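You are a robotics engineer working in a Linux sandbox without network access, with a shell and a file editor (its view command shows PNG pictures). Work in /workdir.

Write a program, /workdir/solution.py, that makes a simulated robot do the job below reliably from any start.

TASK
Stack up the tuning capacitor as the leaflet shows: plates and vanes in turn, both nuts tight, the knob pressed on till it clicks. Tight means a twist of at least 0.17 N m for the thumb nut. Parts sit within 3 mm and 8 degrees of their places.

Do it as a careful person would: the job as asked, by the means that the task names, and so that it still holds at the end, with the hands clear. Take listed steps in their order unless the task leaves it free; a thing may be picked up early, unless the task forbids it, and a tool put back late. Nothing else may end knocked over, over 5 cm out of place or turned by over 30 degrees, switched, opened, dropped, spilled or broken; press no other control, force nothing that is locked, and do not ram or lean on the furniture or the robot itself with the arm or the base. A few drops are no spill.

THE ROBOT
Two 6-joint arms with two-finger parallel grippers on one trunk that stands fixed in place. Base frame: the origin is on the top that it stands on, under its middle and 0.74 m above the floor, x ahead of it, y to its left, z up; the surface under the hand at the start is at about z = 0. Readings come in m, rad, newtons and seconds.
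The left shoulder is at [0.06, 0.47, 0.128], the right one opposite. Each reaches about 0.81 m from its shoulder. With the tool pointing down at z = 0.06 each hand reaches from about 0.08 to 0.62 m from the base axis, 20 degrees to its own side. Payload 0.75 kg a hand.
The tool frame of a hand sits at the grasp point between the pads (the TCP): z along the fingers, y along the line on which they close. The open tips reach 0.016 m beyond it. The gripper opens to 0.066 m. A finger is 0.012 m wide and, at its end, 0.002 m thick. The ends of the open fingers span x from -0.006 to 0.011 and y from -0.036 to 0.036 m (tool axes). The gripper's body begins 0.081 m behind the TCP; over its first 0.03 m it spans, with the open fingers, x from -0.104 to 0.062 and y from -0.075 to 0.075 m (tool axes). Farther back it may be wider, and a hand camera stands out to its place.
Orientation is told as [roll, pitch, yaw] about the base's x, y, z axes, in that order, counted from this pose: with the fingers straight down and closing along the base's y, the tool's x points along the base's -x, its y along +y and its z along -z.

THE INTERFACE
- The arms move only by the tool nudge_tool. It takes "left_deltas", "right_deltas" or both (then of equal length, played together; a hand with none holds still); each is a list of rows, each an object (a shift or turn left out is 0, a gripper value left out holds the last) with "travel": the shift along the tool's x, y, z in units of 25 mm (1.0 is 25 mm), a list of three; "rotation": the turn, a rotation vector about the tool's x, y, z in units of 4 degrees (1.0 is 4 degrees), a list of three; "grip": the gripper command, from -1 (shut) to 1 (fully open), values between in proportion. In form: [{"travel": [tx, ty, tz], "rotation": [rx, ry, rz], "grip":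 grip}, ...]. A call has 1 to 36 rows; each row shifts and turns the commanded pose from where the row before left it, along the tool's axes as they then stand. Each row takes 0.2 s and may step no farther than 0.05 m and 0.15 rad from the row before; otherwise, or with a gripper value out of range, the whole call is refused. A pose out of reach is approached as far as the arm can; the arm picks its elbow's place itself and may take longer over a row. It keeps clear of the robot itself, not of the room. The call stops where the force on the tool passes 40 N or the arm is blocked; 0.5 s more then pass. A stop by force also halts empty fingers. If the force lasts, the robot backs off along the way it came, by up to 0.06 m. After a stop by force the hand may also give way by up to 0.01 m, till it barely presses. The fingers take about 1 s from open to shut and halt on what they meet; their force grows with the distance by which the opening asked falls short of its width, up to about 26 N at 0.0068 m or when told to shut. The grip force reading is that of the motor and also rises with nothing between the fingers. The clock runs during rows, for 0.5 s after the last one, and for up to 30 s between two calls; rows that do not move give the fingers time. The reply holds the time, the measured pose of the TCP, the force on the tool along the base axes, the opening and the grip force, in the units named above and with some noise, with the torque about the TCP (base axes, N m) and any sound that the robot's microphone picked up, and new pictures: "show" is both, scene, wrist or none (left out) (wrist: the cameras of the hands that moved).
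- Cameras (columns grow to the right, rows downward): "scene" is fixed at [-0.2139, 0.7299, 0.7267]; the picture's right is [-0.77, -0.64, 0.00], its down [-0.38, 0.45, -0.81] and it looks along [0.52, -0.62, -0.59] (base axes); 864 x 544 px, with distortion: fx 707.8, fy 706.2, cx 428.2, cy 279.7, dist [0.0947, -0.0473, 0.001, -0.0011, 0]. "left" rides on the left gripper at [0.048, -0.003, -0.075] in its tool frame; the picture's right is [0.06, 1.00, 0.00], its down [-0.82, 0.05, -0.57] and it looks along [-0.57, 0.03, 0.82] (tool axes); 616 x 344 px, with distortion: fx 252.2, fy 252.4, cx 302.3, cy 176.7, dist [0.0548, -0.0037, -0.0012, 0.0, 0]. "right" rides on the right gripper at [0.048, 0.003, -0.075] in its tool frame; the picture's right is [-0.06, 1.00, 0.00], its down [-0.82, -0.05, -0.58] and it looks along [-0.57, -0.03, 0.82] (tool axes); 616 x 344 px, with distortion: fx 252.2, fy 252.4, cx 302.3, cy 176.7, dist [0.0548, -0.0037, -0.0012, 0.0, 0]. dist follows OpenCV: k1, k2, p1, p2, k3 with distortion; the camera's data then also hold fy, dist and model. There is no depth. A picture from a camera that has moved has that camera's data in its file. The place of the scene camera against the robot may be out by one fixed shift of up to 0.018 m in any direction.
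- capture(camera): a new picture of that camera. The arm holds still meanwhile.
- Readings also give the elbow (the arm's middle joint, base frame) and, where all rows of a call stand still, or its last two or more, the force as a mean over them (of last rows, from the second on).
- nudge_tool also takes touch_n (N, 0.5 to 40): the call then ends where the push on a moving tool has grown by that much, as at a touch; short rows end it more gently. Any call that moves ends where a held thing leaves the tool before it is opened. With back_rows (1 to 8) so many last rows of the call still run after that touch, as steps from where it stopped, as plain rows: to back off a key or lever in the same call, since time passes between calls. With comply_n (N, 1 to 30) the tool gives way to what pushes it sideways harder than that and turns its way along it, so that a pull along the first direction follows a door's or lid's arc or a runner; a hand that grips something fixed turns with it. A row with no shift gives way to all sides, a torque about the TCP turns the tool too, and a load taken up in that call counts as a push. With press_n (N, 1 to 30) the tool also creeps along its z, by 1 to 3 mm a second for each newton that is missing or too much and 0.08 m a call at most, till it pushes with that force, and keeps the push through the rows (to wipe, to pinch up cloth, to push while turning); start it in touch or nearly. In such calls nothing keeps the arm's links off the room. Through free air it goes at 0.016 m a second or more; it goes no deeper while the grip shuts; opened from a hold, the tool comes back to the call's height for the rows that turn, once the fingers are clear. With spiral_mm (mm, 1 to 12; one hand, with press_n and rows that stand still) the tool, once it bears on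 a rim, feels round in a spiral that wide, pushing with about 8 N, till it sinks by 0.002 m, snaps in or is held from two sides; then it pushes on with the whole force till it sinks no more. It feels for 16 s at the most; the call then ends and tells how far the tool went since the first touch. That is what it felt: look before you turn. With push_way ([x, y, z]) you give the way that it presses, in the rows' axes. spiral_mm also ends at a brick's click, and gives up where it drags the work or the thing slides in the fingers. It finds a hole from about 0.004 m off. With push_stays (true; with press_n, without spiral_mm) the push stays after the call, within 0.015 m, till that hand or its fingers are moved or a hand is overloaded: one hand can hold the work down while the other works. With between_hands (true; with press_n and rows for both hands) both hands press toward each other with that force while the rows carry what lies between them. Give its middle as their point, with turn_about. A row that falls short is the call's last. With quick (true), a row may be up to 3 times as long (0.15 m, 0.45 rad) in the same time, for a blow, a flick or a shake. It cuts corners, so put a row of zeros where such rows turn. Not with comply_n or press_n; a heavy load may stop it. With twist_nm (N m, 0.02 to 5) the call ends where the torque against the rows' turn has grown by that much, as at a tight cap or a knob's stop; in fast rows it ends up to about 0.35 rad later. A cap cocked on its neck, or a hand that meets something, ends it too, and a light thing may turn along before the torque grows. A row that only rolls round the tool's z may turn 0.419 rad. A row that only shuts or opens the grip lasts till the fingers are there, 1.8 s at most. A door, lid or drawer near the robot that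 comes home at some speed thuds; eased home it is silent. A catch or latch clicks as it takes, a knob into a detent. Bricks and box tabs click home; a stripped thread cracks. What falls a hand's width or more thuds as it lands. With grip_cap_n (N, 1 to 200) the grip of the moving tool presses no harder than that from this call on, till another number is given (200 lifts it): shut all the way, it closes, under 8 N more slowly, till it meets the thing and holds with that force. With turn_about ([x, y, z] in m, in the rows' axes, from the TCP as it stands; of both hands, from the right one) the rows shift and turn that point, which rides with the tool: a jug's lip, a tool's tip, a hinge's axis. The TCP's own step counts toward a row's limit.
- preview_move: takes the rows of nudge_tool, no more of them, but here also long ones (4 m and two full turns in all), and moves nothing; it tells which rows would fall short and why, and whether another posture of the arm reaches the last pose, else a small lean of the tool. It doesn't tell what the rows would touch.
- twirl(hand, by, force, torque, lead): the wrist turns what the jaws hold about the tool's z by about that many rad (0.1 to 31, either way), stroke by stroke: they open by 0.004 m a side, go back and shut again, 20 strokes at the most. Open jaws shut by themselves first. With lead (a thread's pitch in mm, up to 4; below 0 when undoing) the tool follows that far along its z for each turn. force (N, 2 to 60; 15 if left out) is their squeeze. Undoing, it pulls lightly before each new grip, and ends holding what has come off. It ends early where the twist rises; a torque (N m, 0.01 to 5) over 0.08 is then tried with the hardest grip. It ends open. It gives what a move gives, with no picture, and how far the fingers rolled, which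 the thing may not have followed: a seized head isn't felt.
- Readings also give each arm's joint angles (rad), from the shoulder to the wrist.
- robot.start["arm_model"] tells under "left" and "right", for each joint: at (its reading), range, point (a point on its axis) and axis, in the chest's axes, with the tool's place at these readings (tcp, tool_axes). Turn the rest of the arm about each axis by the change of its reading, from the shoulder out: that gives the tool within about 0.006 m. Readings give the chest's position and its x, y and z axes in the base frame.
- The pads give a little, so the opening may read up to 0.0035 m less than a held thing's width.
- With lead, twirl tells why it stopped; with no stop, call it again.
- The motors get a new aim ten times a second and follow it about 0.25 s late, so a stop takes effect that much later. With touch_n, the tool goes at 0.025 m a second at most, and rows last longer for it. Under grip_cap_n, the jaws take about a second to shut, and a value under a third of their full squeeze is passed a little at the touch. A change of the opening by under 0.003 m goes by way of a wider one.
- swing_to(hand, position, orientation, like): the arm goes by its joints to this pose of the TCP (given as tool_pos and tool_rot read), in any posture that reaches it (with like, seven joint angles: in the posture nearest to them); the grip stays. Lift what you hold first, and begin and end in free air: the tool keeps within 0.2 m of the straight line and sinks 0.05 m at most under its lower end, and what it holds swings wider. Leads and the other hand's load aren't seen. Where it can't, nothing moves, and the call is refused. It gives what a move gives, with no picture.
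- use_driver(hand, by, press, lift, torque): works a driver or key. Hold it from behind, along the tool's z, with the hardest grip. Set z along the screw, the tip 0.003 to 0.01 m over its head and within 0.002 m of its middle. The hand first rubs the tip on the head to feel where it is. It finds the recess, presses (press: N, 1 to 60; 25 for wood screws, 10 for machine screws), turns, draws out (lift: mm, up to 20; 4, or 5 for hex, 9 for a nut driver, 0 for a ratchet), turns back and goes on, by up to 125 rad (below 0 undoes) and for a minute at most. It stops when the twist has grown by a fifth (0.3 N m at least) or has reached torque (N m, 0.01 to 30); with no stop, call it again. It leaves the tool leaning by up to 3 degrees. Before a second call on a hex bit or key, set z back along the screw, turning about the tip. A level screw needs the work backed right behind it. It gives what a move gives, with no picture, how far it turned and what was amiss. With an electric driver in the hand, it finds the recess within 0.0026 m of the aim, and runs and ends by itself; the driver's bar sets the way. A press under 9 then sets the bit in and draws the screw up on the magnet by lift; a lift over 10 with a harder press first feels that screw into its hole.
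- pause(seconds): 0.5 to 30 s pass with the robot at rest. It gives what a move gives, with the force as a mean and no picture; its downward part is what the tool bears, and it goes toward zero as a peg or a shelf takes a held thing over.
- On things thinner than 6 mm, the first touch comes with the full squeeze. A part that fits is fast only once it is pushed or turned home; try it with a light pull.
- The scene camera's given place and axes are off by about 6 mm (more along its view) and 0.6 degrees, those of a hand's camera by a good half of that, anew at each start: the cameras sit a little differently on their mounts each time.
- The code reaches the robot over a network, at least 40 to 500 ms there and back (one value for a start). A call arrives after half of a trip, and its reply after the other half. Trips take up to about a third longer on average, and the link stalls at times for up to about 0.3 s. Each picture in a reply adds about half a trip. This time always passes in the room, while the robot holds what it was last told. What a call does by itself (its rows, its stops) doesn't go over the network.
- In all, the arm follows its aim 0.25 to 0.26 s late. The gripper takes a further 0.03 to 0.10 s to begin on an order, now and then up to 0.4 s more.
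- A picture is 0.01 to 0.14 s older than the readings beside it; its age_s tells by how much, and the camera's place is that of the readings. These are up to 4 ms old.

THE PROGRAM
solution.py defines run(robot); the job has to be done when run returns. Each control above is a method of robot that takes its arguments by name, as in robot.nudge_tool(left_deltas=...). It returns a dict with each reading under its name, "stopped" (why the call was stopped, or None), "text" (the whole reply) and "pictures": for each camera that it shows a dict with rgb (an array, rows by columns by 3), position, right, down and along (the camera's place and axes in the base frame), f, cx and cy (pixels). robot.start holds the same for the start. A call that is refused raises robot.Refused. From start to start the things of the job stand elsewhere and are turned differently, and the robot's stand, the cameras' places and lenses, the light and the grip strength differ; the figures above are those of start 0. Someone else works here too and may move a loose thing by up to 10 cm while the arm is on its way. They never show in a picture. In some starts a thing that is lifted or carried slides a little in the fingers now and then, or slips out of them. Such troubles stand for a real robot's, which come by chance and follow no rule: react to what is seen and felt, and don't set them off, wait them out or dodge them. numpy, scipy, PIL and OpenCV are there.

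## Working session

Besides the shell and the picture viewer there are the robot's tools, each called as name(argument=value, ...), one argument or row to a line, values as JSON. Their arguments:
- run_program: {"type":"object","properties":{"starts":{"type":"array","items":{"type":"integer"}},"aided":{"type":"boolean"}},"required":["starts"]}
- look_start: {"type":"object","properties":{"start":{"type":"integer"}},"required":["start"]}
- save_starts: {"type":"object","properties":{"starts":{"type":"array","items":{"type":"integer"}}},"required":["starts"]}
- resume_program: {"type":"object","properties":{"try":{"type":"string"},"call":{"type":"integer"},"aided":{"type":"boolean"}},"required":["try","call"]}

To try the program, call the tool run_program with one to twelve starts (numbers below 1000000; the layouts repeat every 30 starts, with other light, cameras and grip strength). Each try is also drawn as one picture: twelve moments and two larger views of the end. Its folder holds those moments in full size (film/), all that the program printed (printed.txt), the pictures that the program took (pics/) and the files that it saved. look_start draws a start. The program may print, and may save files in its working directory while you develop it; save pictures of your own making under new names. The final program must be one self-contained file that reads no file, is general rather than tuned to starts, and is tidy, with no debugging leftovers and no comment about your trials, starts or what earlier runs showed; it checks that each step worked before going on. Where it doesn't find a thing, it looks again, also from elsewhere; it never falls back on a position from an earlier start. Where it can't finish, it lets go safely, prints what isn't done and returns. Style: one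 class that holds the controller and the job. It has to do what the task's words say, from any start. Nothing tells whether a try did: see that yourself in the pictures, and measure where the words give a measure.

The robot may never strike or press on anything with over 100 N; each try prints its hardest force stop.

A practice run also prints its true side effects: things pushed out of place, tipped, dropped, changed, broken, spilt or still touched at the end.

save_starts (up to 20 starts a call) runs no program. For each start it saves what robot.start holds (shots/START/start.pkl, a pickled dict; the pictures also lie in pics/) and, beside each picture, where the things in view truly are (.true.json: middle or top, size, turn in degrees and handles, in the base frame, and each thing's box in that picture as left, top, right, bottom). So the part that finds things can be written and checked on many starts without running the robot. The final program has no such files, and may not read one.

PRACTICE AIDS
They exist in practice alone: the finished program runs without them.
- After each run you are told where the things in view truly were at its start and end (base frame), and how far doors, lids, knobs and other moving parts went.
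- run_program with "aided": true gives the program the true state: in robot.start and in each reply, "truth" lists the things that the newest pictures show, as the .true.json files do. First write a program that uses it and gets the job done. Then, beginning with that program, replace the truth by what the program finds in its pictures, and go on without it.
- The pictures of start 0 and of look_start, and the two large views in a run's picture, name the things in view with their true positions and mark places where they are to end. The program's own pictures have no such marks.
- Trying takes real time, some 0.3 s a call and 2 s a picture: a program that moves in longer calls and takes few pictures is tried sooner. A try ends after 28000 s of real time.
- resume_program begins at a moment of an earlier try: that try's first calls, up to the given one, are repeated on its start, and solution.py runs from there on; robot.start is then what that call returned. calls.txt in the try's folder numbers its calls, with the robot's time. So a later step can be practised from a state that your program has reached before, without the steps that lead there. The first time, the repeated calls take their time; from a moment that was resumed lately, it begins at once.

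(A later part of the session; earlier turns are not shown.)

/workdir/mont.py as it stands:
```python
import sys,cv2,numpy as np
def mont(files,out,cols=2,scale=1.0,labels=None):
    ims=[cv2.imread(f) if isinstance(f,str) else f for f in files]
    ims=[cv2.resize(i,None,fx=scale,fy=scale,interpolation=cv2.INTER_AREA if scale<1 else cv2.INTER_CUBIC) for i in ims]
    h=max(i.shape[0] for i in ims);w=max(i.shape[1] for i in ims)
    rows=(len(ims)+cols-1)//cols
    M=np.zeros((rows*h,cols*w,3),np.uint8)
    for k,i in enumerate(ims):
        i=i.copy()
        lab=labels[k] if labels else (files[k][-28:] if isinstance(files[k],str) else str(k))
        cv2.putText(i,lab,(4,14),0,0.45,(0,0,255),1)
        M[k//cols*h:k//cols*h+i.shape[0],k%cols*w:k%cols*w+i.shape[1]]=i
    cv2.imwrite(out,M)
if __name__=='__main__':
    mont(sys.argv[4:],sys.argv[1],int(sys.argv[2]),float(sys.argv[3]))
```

View /workdir/tmp/m2.png

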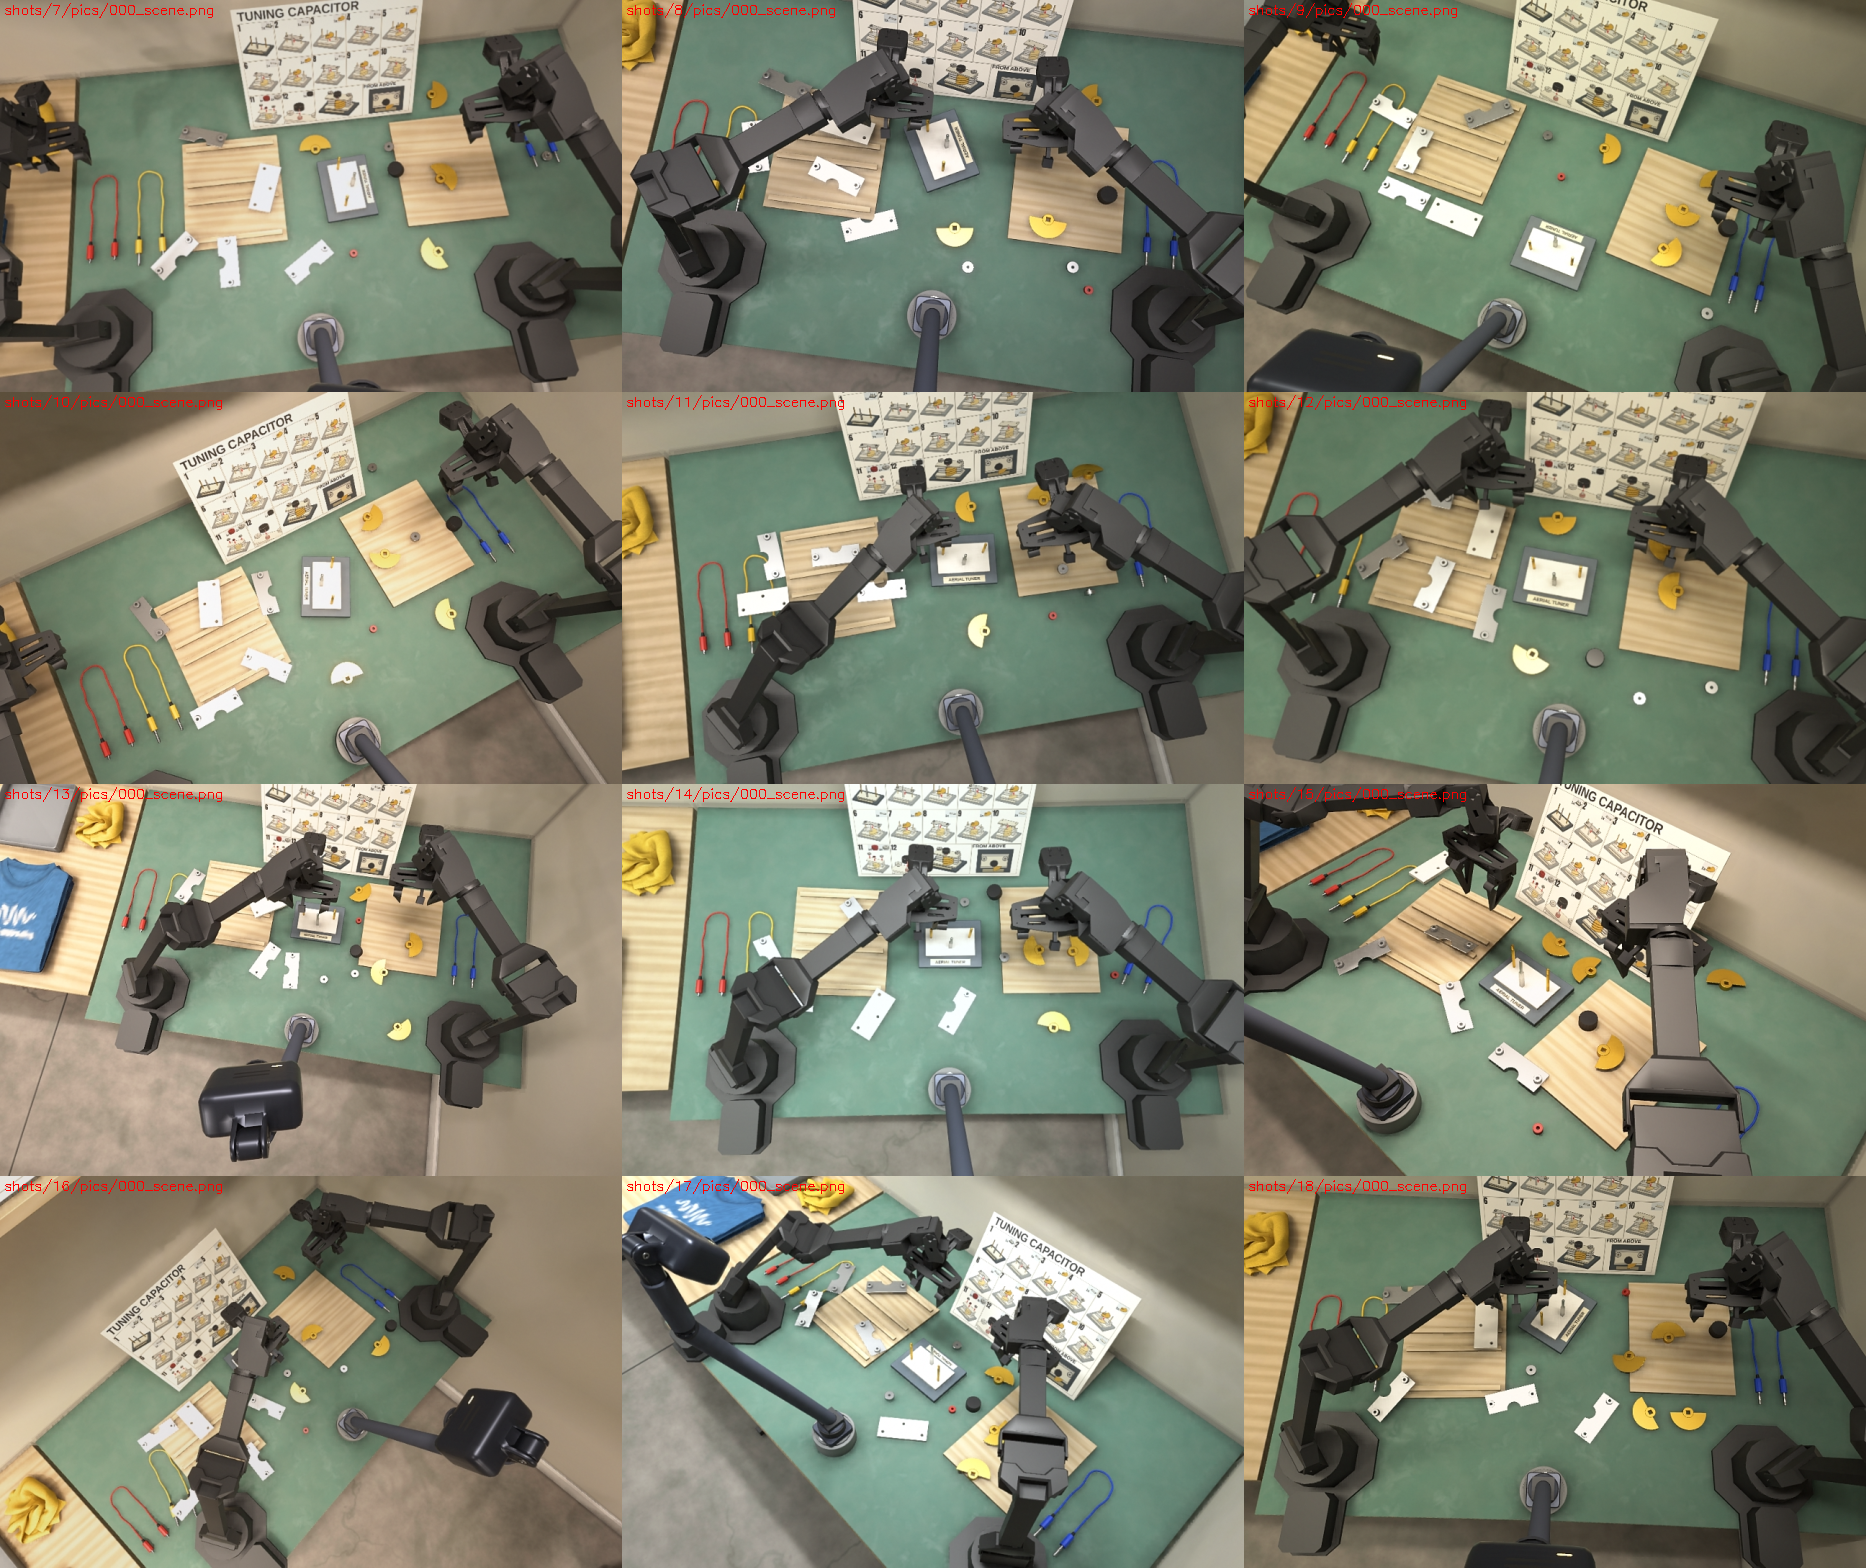

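View /workdir/tmp/m3.png

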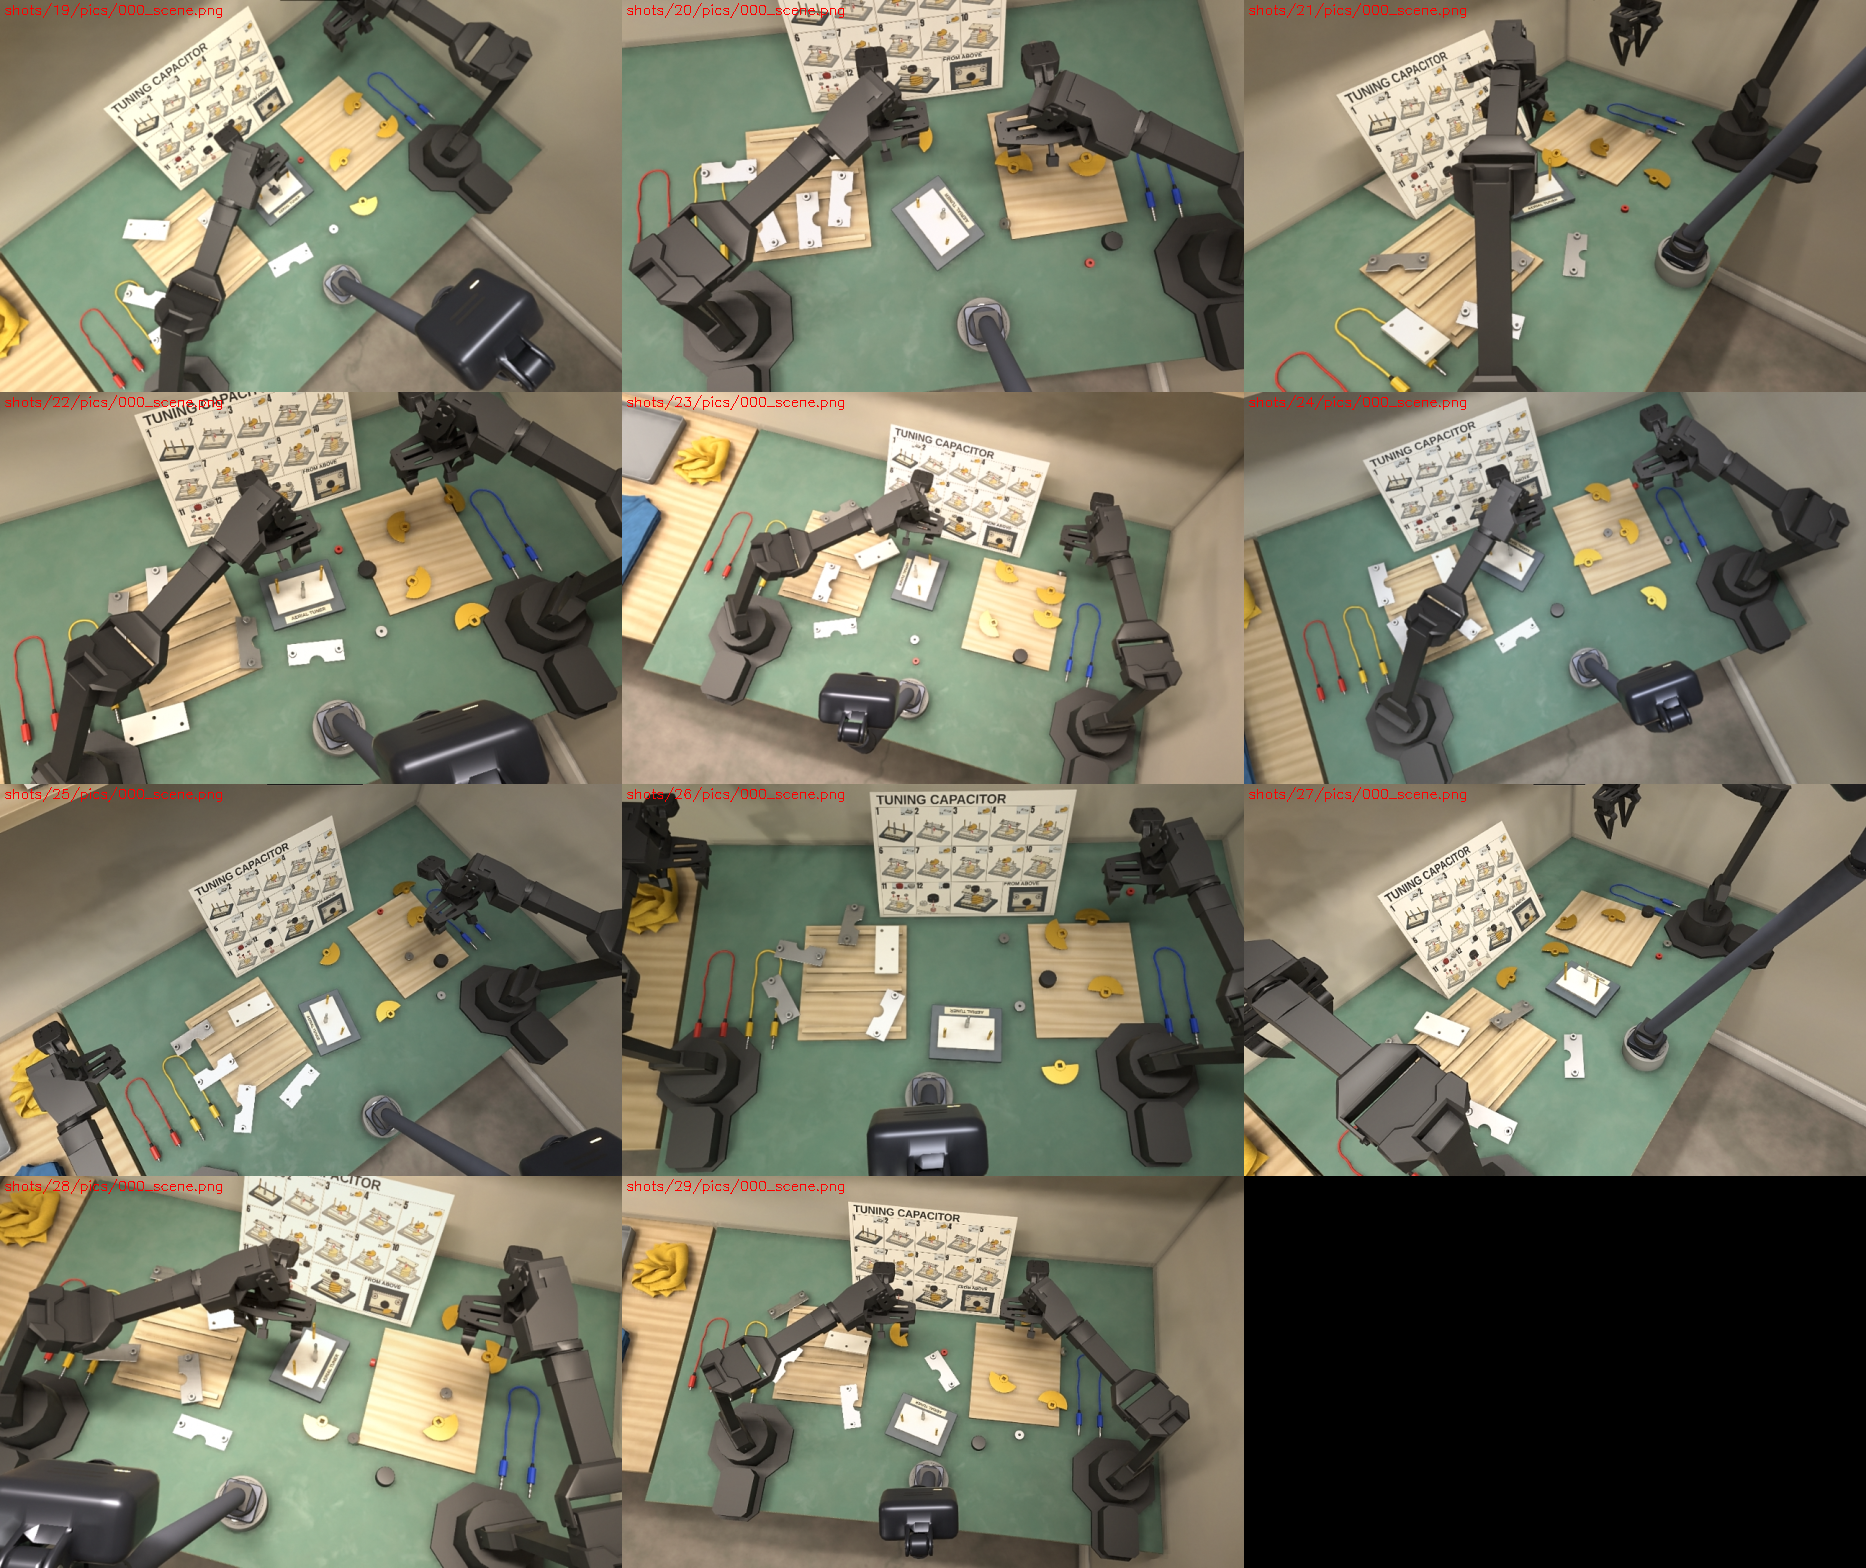

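```bash
cd /workdir; cat > solution.py <<'E'
import numpy as np, pickle
from scipy.spatial.transform import Rotation as Rot
R0=np.diag([-1.,1,-1])
def rpy2R(r): return Rot.from_euler('xyz',r).as_matrix()@R0
class A:
    def __init__(s,robot):
        s.r=robot; s.last=robot.start
        s.cmd={h:s.pose(h) for h in('left','right')}
        s.log=[robot.start]
    def pose(s,h): return np.array(s.last[h+'_tool_pos']),rpy2R(s.last[h+'_tool_rot'])
    def go(s,h,p,R,show='none',step=0.03,grip=None,hold=2,**kw):
        p0,R0_=s.cmd[h]; p=np.array(p,float)
        rv=Rot.from_matrix(R0_.T@R).as_rotvec()
        n=max(1,int(np.ceil(max(np.linalg.norm(p-p0)/step,np.linalg.norm(rv)/0.12))))
        rows=[];Rc=R0_
        for i in range(n):
            rows.append({'travel':list(Rc.T@(p-p0)/n/0.025),'rotation':list(rv/n/np.radians(4))})
            Rc=Rc@Rot.from_rotvec(rv/n).as_matrix()
        if grip is not None: rows[0]['grip']=grip
        rows+=[{}]*hold
        s.last=s.r.nudge_tool(**{h+'_deltas':rows,'show':show},**kw); s.log.append(s.last)
        s.cmd[h]=(p,R)
        q,Q=s.pose(h)
        print(h,'cmd',p.round(4),'err mm',((q-p)*1000).round(1),'rot',np.degrees(Rot.from_matrix(Q@R.T).as_rotvec()).round(2),s.last['stopped'],s.last[h+'_force'],s.last['t'])
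def run(robot):
    a=A(robot)
    print([m for m in dir(robot) if not m.startswith('_')])
    print(robot.start.get('truth'))
    h='right'
    a.go('left',[0.33,0.4,0.25],rpy2R([0,0,0]))
    R=rpy2R([0,-0.4,0])
    for z,x in((0.24,0.49),(0.14,0.43)):
      for y in(-0.09,0.0,0.09):
        a.go(h,[x,y+0.03,z],R,'wrist')
    print(a.last['text'])
    print(a.last.keys())
    a.go(h,[0.3,-0.3,0.25],rpy2R([0,0,0]))
    for z,x in((0.24,0.49),(0.14,0.43)):
        a.go('left',[x,0.19,z],R,'wrist')
    a.go('left',[0.33,0.4,0.25],rpy2R([0,0,0]))
    a.go(h,[0.26,0.03,0.2],rpy2R([0,0,0]),'wrist')
    a.go(h,[0.26,0.03,0.14],rpy2R([0,0,0]),'wrist')
    a.go(h,[0.2,0.03,0.1],rpy2R([0,-0.4,0]),'wrist')
    for i in range(3): a.go(h,[0.2,0.03,0.1],rpy2R([0,-0.4,0]))
    print(a.last.get('truth'))
    for i in range(5): a.go(h,[0.2,0.03+0.001*i,0.1],rpy2R([0,-0.4,0]))
    for i in range(5): a.go(h,[0.2,0.034-0.001*i,0.1],rpy2R([0,-0.4,0]))
    for i in range(5): a.go(h,[0.2-0.001*i,0.03,0.1],rpy2R([0,-0.4,0]))
    for i in range(5): a.go(h,[0.196+0.001*i,0.03,0.1],rpy2R([0,-0.4,0]))
    pickle.dump(a.log,open('log.pkl','wb'))
E
```

```text
(no output)
```

run_program(
  starts=[3],
  aided=true,
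)

```text
start 3: the program ran to its end; ended at 68 s after 37 calls; force stops 0; side effects: none; picture: runs/003_start3/film.png
truly, at the start (base frame, m): capacitor base middle [0.288, 0.038, 0.051], turned -7.0 degrees; notched plate middle [0.181, 0.169, 0.009], turned -165.0 degrees; notched plate middle [0.137, 0.285, 0.006], turned 102.0 degrees; notched plate middle [0.388, 0.222, 0.021], turned -31.0 degrees; notched plate middle [0.459, 0.388, 0.017], turned -170.0 degrees; ceramic end plate middle [0.431, 0.007, 0.004], turned -86.0 degrees; brass vane middle [0.412, -0.149, 0.015], turned -90.0 degrees; brass vane middle [0.412, -0.293, 0.015], turned 93.0 degrees; brass vane middle [0.293, -0.094, 0.015], turned 87.0 degrees; brass vane middle [0.295, -0.305, 0.015], turned -31.0 degrees; red collar middle [0.147, 0.006, 0.005], turned 27.0 degrees; thumb nut middle [0.201, -0.338, 0.011], turned 53.0 degrees; thumb nut middle [0.114, -0.15, 0.007], turned 15.0 degrees; fluted black knob middle [0.232, -0.192, 0.019], turned 84.0 degrees; vane board middle [0.32, -0.21, 0.005], turned -90.0 degrees; leaflet middle [0.591, 0.029, 0.133], turned -89.0 degrees
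truly, at the end (base frame, m): capacitor base middle [0.288, 0.038, 0.051], turned -7.0 degrees; notched plate middle [0.181, 0.169, 0.009], turned -165.0 degrees; notched plate middle [0.137, 0.285, 0.006], turned 102.0 degrees; notched plate middle [0.388, 0.222, 0.021], turned -31.0 degrees; notched plate middle [0.459, 0.388, 0.017], turned -170.0 degrees; ceramic end plate middle [0.431, 0.007, 0.004], turned -86.0 degrees; brass vane middle [0.412, -0.149, 0.015], turned -90.0 degrees; brass vane middle [0.412, -0.293, 0.015], turned 93.0 degrees; brass vane middle [0.293, -0.094, 0.015], turned 87.0 degrees; brass vane middle [0.295, -0.305, 0.015], turned -31.0 degrees; red collar middle [0.147, 0.006, 0.005], turned 27.0 degrees; thumb nut middle [0.201, -0.338, 0.011], turned 53.0 degrees; thumb nut middle [0.114, -0.15, 0.007], turned 15.0 degrees; fluted black knob middle [0.232, -0.192, 0.019], turned 84.0 degrees; vane board middle [0.32, -0.21, 0.005], turned -90.0 degrees; blue plug middle [0.196, -0.383, 0.007], turned -90.0 degrees
, 0.029]}, {'name': 'vane board', 'centre': [0.32, -0.21, 0.005], 'size': [0.24, 0.28, 0.009], 'yaw': -90.0, 'tilt': 0, 'foot_top_z': [0.0, 0.009]}, {'name': 'blue plug', 'centre': [0.196, -0.383, 0.007], 'size': [0.014, 0.014, 0.072], 'yaw': -90.0, 'tilt': 90, 'foot_top_z': [0.0, 0.014]}]
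right cmd [0.2  0.03 0.1 ] err mm [ -17.5 -194.6    5.6] rot [-0.37  1.72 -0.04] None [0.7, 2.8, 0.1] 41.4
right cmd [0.2   0.031 0.1  ] err mm [ -17.5 -195.6    5.6] rot [-0.37  1.72 -0.04] None [0.7, 2.3, 0.7] 42.8
right cmd [0.2   0.032 0.1  ] err mm [ -17.5 -196.6    5.7] rot [-0.37  1.72 -0.04] None [0.1, 0.3, -0.4] 44.2
right cmd [0.2   0.033 0.1  ] err mm [ -17.8 -197.4    5.8] rot [-0.37  1.72 -0.04] None [0.2, -2.1, -0.8] 45.6
right cmd [0.2   0.034 0.1  ] err mm [ -17.8 -198.2    5.9] rot [-0.27  1.6   0.01] None [-0.4, -1.4, -1.2] 47.1
right cmd [0.2   0.034 0.1  ] err mm [ -17.8 -198.1    5.8] rot [-0.27  1.6   0.01] None [0.6, -1.6, -0.3] 48.5
right cmd [0.2   0.033 0.1  ] err mm [ -17.9 -196.9    5.9] rot [-0.27  1.6   0.01] None [0.2, 0.6, -0.2] 49.9
right cmd [0.2   0.032 0.1  ] err mm [ -18.  -195.9    5.9] rot [-0.27  1.6   0.01] None [1.7, 1.7, -0.5] 51.3
right cmd [0.2   0.031 0.1  ] err mm [ -18.  -195.     5.9] rot [-0.27  1.6   0.01] None [0.0, 2.5, -0.2] 52.7
right cmd [0.2  0.03 0.1 ] err mm [ -18.1 -194.8    5.5] rot [-0.37  1.6  -0.04] None [0.7, 3.1, -0.4] 54.1
right cmd [0.2  0.03 0.1 ] err mm [ -18.2 -195.     5.5] rot [-0.37  1.6  -0.04] None [1.8, 3.4, 0.2] 55.5
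right cmd [0.199 0.03  0.1  ] err mm [ -17.2 -195.3    5.5] rot [-0.37  1.6  -0.04] None [1.2, 3.1, -1.8] 56.9
right cmd [0.198 0.03  0.1  ] err mm [ -16.9 -195.2    5.1] rot [-0.48  1.6  -0.02] None [1.1, 2.2, -1.1] 58.3
right cmd [0.197 0.03  0.1  ] err mm [ -16.8 -195.1    5.8] rot [-0.27  1.66 -0.05] None [0.3, 3.7, -1.1] 59.7
right cmd [0.196 0.03  0.1  ] err mm [ -17.5 -194.9    5.6] rot [-0.27  1.66  0.06] None [1.3, 3.7, -0.3] 61.0
right cmd [0.196 0.03  0.1  ] err mm [ -17.6 -195.     5.6] rot [-0.27  1.66  0.06] None [1.8, 2.6, -0.9] 62.5
right cmd [0.197 0.03  0.1  ] err mm [ -18.6 -195.1    5.6] rot [-0.27  1.66  0.06] None [-0.3, 2.2, -0.6] 63.9
right cmd [0.198 0.03  0.1  ] err mm [ -19.6 -194.8    5.5] rot [-0.21  1.66  0.09] None [0.9, 2.5, -0.1] 65.3
right cmd [0.199 0.03  0.1  ] err mm [ -20.4 -194.9    5.5] rot [-0.11  1.6   0.07] None [-0.7, 1.6, 0.4] 66.7
right cmd [0.2  0.03 0.1 ] err mm [ -19.8 -195.1    5.5] rot [-0.1   1.6  -0.16] None [0.4, 1.5, 1.0] 68.2
```

```bash
cd /workdir; ls runs/003_start3 runs/003_start3/pics; cut -c1-220 runs/003_start3/printed.txt | head -42; head -20 runs/003_start3/calls.txt | cut -c1-200
```

```text
runs/003_start3:
calls.txt
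film
film.png
log.pkl
pics
printed.txt
solution.py

runs/003_start3/pics:
000_left.json
000_left.png
000_right.json
000_right.png
000_scene.json
000_scene.png
002_right.json
002_right.png
004_right.json
004_right.png
005_right.json
005_right.png
006_right.json
006_right.png
008_right.json
008_right.png
009_right.json
009_right.png
012_left.json
012_left.png
013_left.json
013_left.png
016_right.json
016_right.png
018_right.json
018_right.png
019_right.json
019_right.png
['Refused', 'start']
[{'name': 'capacitor base', 'centre': [0.288, 0.038, 0.051], 'size': [0.16, 0.124, 0.102], 'yaw': -7.0, 'tilt': 0, 'foot_top_z': [0.0, 0.102]}, {'name': 'notched plate', 'centre': [0.181, 0.169, 0.009], 'size': [0.116, 0
left cmd [0.33 0.4  0.25] err mm [ 0.7 -0.8 -1.3] rot [-0.69 -0.11 -0.12] None [3.6, -0.8, 2.7] 3.3
right cmd [ 0.49 -0.06  0.24] err mm [-10.  -16.3  -4.7] rot [-0.58  2.69 -0.35] None [-1.3, -1.4, -0.1] 5.8
right cmd [0.49 0.03 0.24] err mm [  -9.5 -105.9   -4.8] rot [-0.48  2.64 -0.3 ] None [-0.8, -0.3, 0.2] 7.0
right cmd [0.49 0.12 0.24] err mm [  -8.9 -193.7   -5.8] rot [-0.27  2.29 -0.11] None [0.8, 0.0, -0.1] 8.1
right cmd [ 0.43 -0.06  0.14] err mm [ -18.5 -192.6   -3.3] rot [-0.21  2.75 -0.31] None [4.1, 2.9, 0.1] 11.3
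right cmd [0.43 0.03 0.14] err mm [ -19.7 -197.4   -2.4] rot [-0.21  2.18  0.03] None [-0.9, -1.3, -0.3] 13.2
right cmd [0.43 0.12 0.14] err mm [ -20.  -197.9   -3. ] rot [-0.38  2.12  0.14] None [-3.5, -4.8, -1.4] 15.1
t: 15.1
left_tool_pos: [0.3296, 0.3995, 0.248]
left_tool_rot: [-0.012, 0.0, 0.0]
left_force: [1.7, -0.9, 0.4]
left_mean force: [1.71, -1.03, 1.09]
left_wrist_torque: [0.0, 0.0, 0.02]
left_grip_width: 0.0661
left_grasp_force: 0.0
left_joint angles: [0.248, -0.265, 0.0, 1.789, 0.012, 1.618, 0.246]
left_elbow: [0.0381, 0.4754, 0.4307]
right_tool_pos: [0.41, -0.0779, 0.137]
right_tool_rot: [-0.007, -0.363, 0.005]
right_force: [-3.5, -4.8, -1.4]
right_mean force: [-3.38, -4.37, -0.9]
right_wrist_torque: [0.03, -0.01, 0.06]
right_grip_width: 0.066
right_grasp_force: 0.0
right_joint angles: [0.953, 0.456, 0.0, 1.272, -0.316, 1.216, 1.03]
right_elbow: [0.1694, -0.3197, 0.3719]
right joints allow a turn about the tool's z of: [1.92, -4.014]
chest position: [-0.0, 0.0, 0.1281]
chest axes: [[1.0, 0.0, 0.0], [0.0, 1.0, 0.0], [0.0, 0.0, 1.0]]
dict_keys(['stopped', 'text', 't', 'left_tool_pos', 'left_tool_rot', 'left_force', 'left_mean force', 'left_wrist_torque', 'left_grip_width', 'left_grasp_force', 'left_joint angles', 'left_elbow', 'right_tool_pos', 'righ
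right cmd [ 0.3  -0.3   0.25] err mm [ -17.  -196.2   -2.8] rot [ 0.98  2.69 -0.14] None [0.2, 0.2, -2.3] 19.7
left cmd [0.49 0.19 0.24] err mm [-0.7  2.9 -0.7] rot [-0.16  0.52 -0.18] None [-3.5, 3.1, -2.5] 22.7
left cmd [0.43 0.19 0.14] err mm [ 1.   0.4 -4.2] rot [ 0.11  0.52 -0.19] None [5.0, -3.7, 0.2] 24.9
left cmd [0.33 0.4  0.25] err mm [-2.2  0.  -6.9] rot [-0.92  0.8   0.12] None [-0.2, 0.8, -1.4] 28.1
right cmd [0.26 0.03 0.2 ] err mm [ -15.8 -197.7    2.9] rot [-0.29  1.72  0.18] None [-2.3, -3.8, -2.3] 31.7
right cmd [0.26 0.03 0.14] err mm [ -16.3 -193.6    7.1] rot [0.51 1.09 0.22] None [1.7, 0.9, 1.1] 33.5
right cmd [0.2  0.03 0.1 ] err mm [ -17.  -194.     5.5] rot [-0.37  1.72 -0.04] None [0.2, 2.7, 0.3] 35.6
right cmd [0.2  0.03 0.1 ] err mm [ -17.1 -194.2    5.4] rot [-0.37  1.72 -0.04] None [1.1, 3.7, 0.1] 37.1
right cmd [0.2  0.03 0.1 ] err mm [ -17.1 -194.3    5.4] rot [-0.37  1.72 -0.04] None [0.5, 3.4, -0.7] 38.5
right cmd [0.2  0.03 0.1 ] err mm [ -17.2 -194.5    5.3] rot [-0.37  1.72 -0.04] None [0.3, 2.6, -0.8] 40.0
1 3.3 s nudge_tool
2 5.8 s nudge_tool
3 7.0 s nudge_tool
4 8.1 s nudge_tool
5 11.3 s nudge_tool
6 13.2 s nudge_tool
7 15.1 s nudge_tool
8 19.7 s nudge_tool
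9 22.7 s nudge_tool
10 24.9 s nudge_tool
11 28.1 s nudge_tool
12 31.7 s nudge_tool
13 33.5 s nudge_tool
14 35.6 s nudge_tool
15 37.1 s nudge_tool
16 38.5 s nudge_tool
17 40.0 s nudge_tool
18 41.4 s nudge_tool
19 42.8 s nudge_tool
20 44.2 s nudge_tool
```

```bash
cd /workdir; python3 mont.py tmp/m1.png 2 1.3 runs/003_start3/pics/{012_left,013_left,005_right,009_right}.png
```

```text
(no output)
```

View /workdir/tmp/m1.png

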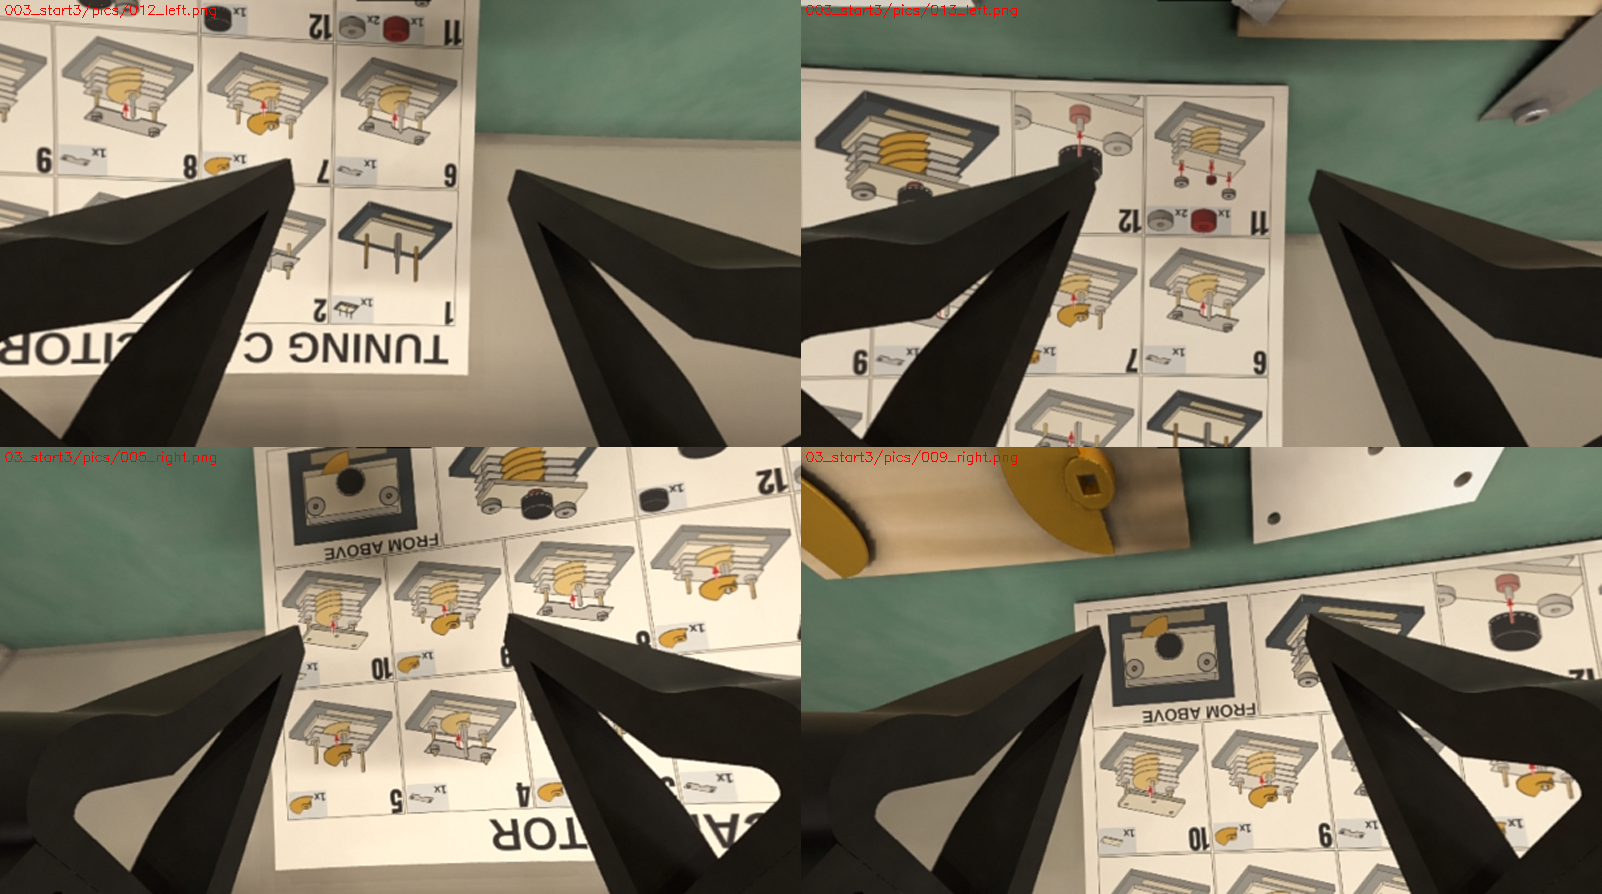

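```bash
cd /workdir; python3 - <<'E'
import cv2,numpy as np
from mont import mont
d='runs/003_start3/pics/'
a=cv2.imread(d+'009_right.png')[::-1,::-1]
b=cv2.imread(d+'013_left.png')[::-1,::-1]
c=cv2.imread(d+'012_left.png')[::-1,::-1]
mont([a[130:240,260:400],b[170:280,465:605],b[170:280,240:380],c[100:210,245:385],c[200:310,245:385],a[30:140,260:400]],'tmp/m1.png',3,4)
E
```

```text
(no output)
```

View /workdir/tmp/m1.png

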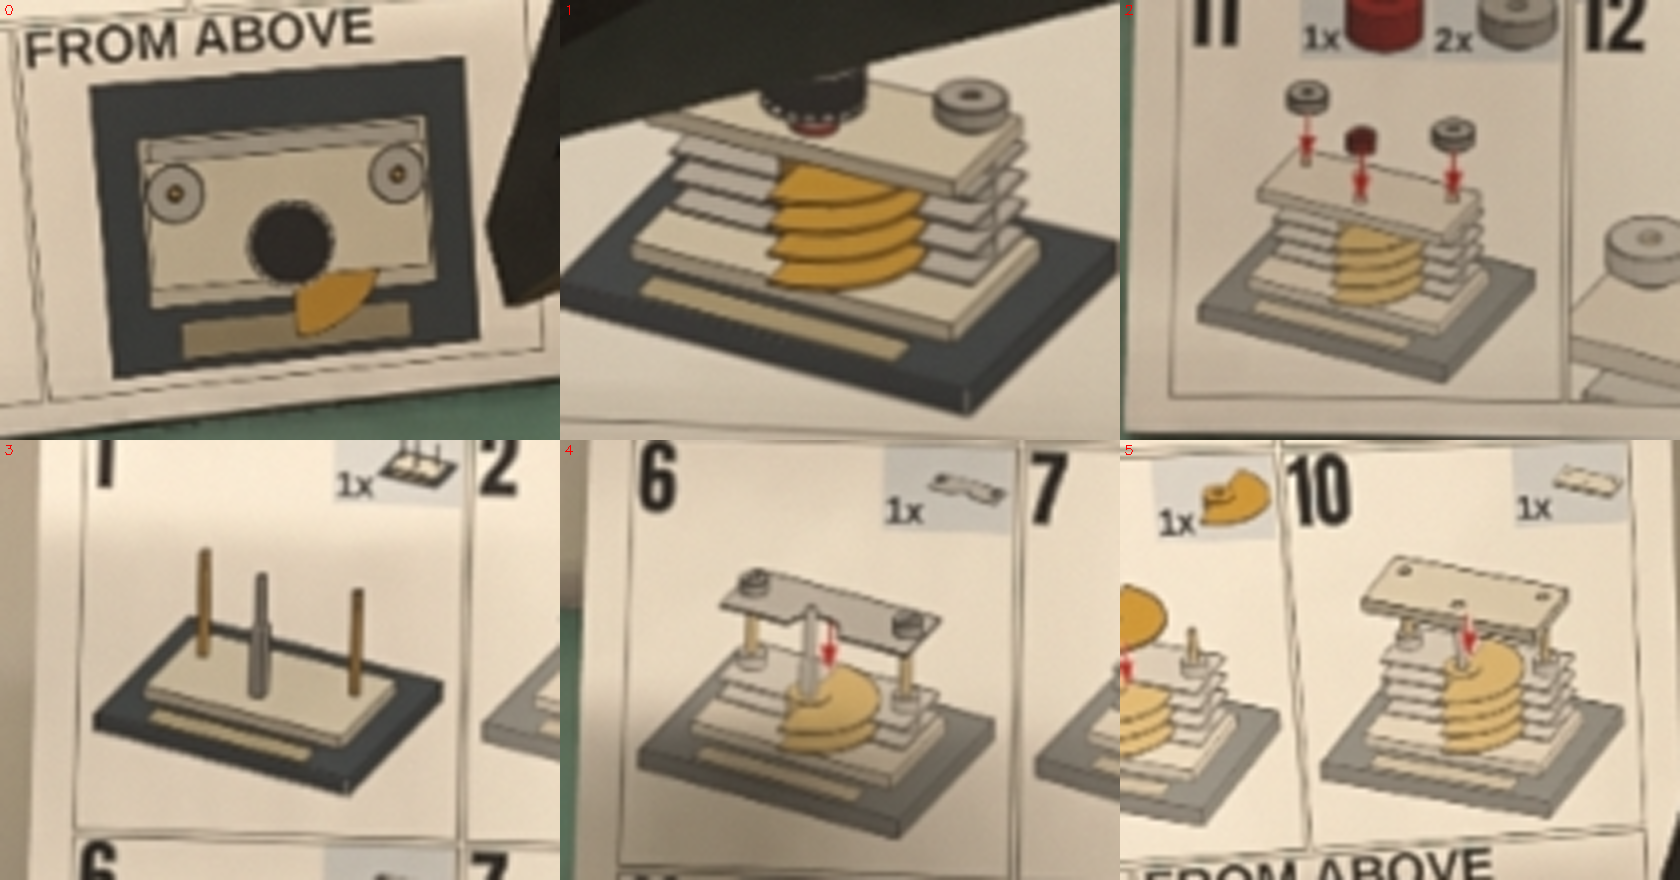

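look_start(
  start=1,
)

```text
t: 0.0
left_tool_pos: [0.3961, 0.469, 0.2915]
left_tool_rot: [0.002, 0.019, 0.003]
left_force: [0.2, -0.1, 0.2]
left_wrist_torque: [-0.03, 0.0, 0.05]
left_grip_width: 0.0659
left_grasp_force: 0.0
left_joint angles: [0.005, -0.044, 0.0, 1.408, -0.002, 1.796, 0.005]
left_elbow: [0.1063, 0.4692, 0.4292]
right_tool_pos: [0.3096, -0.2814, 0.2983]
right_tool_rot: [-0.011, 0.016, 0.003]
right_force: [0.4, 0.2, -0.9]
right_wrist_torque: [-0.02, -0.05, 0.01]
right_grip_width: 0.0661
right_grasp_force: 0.1
right_joint angles: [0.648, -0.119, 0.0, 1.471, 0.002, 1.808, 0.642]
right_elbow: [0.077, -0.454, 0.4346]
chest position: [0.0001, -0.0002, 0.1279]
chest axes: [[1.0, 0.0004, 0.0], [-0.0004, 1.0, 0.0], [0.0, 0.0, 1.0]]
pictures: runs/004_start1/pics/000_scene.png, runs/004_start1/pics/000_right.png, runs/004_start1/pics/000_left.png
```

View /workdir/runs/004_start1/pics/000_scene.png

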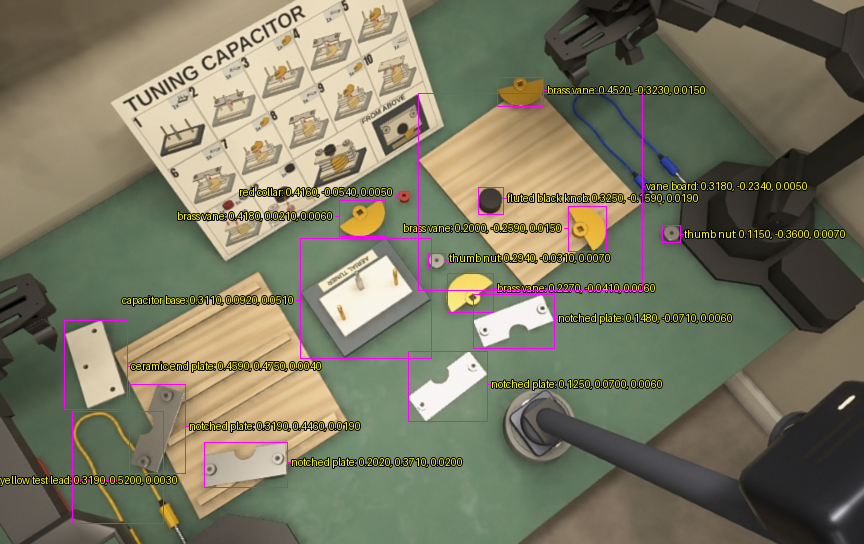

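```bash
cd /workdir; python3 - <<'E'
import cv2,numpy as np,json,pickle
from mont import mont
# rectify the leaflet in scene pictures, using the true base x to guess nothing: just crop near the 'from above' panel
ims=[];labs=[]
for s,(u,v) in {1:(395,122),3:(512,116),4:(502,110),7:(535,138),8:(548,108),9:(540,160),10:(468,138),11:(520,100),18:(525,100),19:(372,145),22:(455,118),26:(570,160),28:(535,170),20:(482,98),6:(485,82),29:(495,172)}.items():
    a=cv2.imread(f'shots/{s}/pics/000_scene.png')
    ims.append(a[v-40:v+40,u-45:u+45]);labs.append(str(s))
mont(ims,'tmp/m2.png',8,2.2,labs)
E
```

```text
(no output)
```

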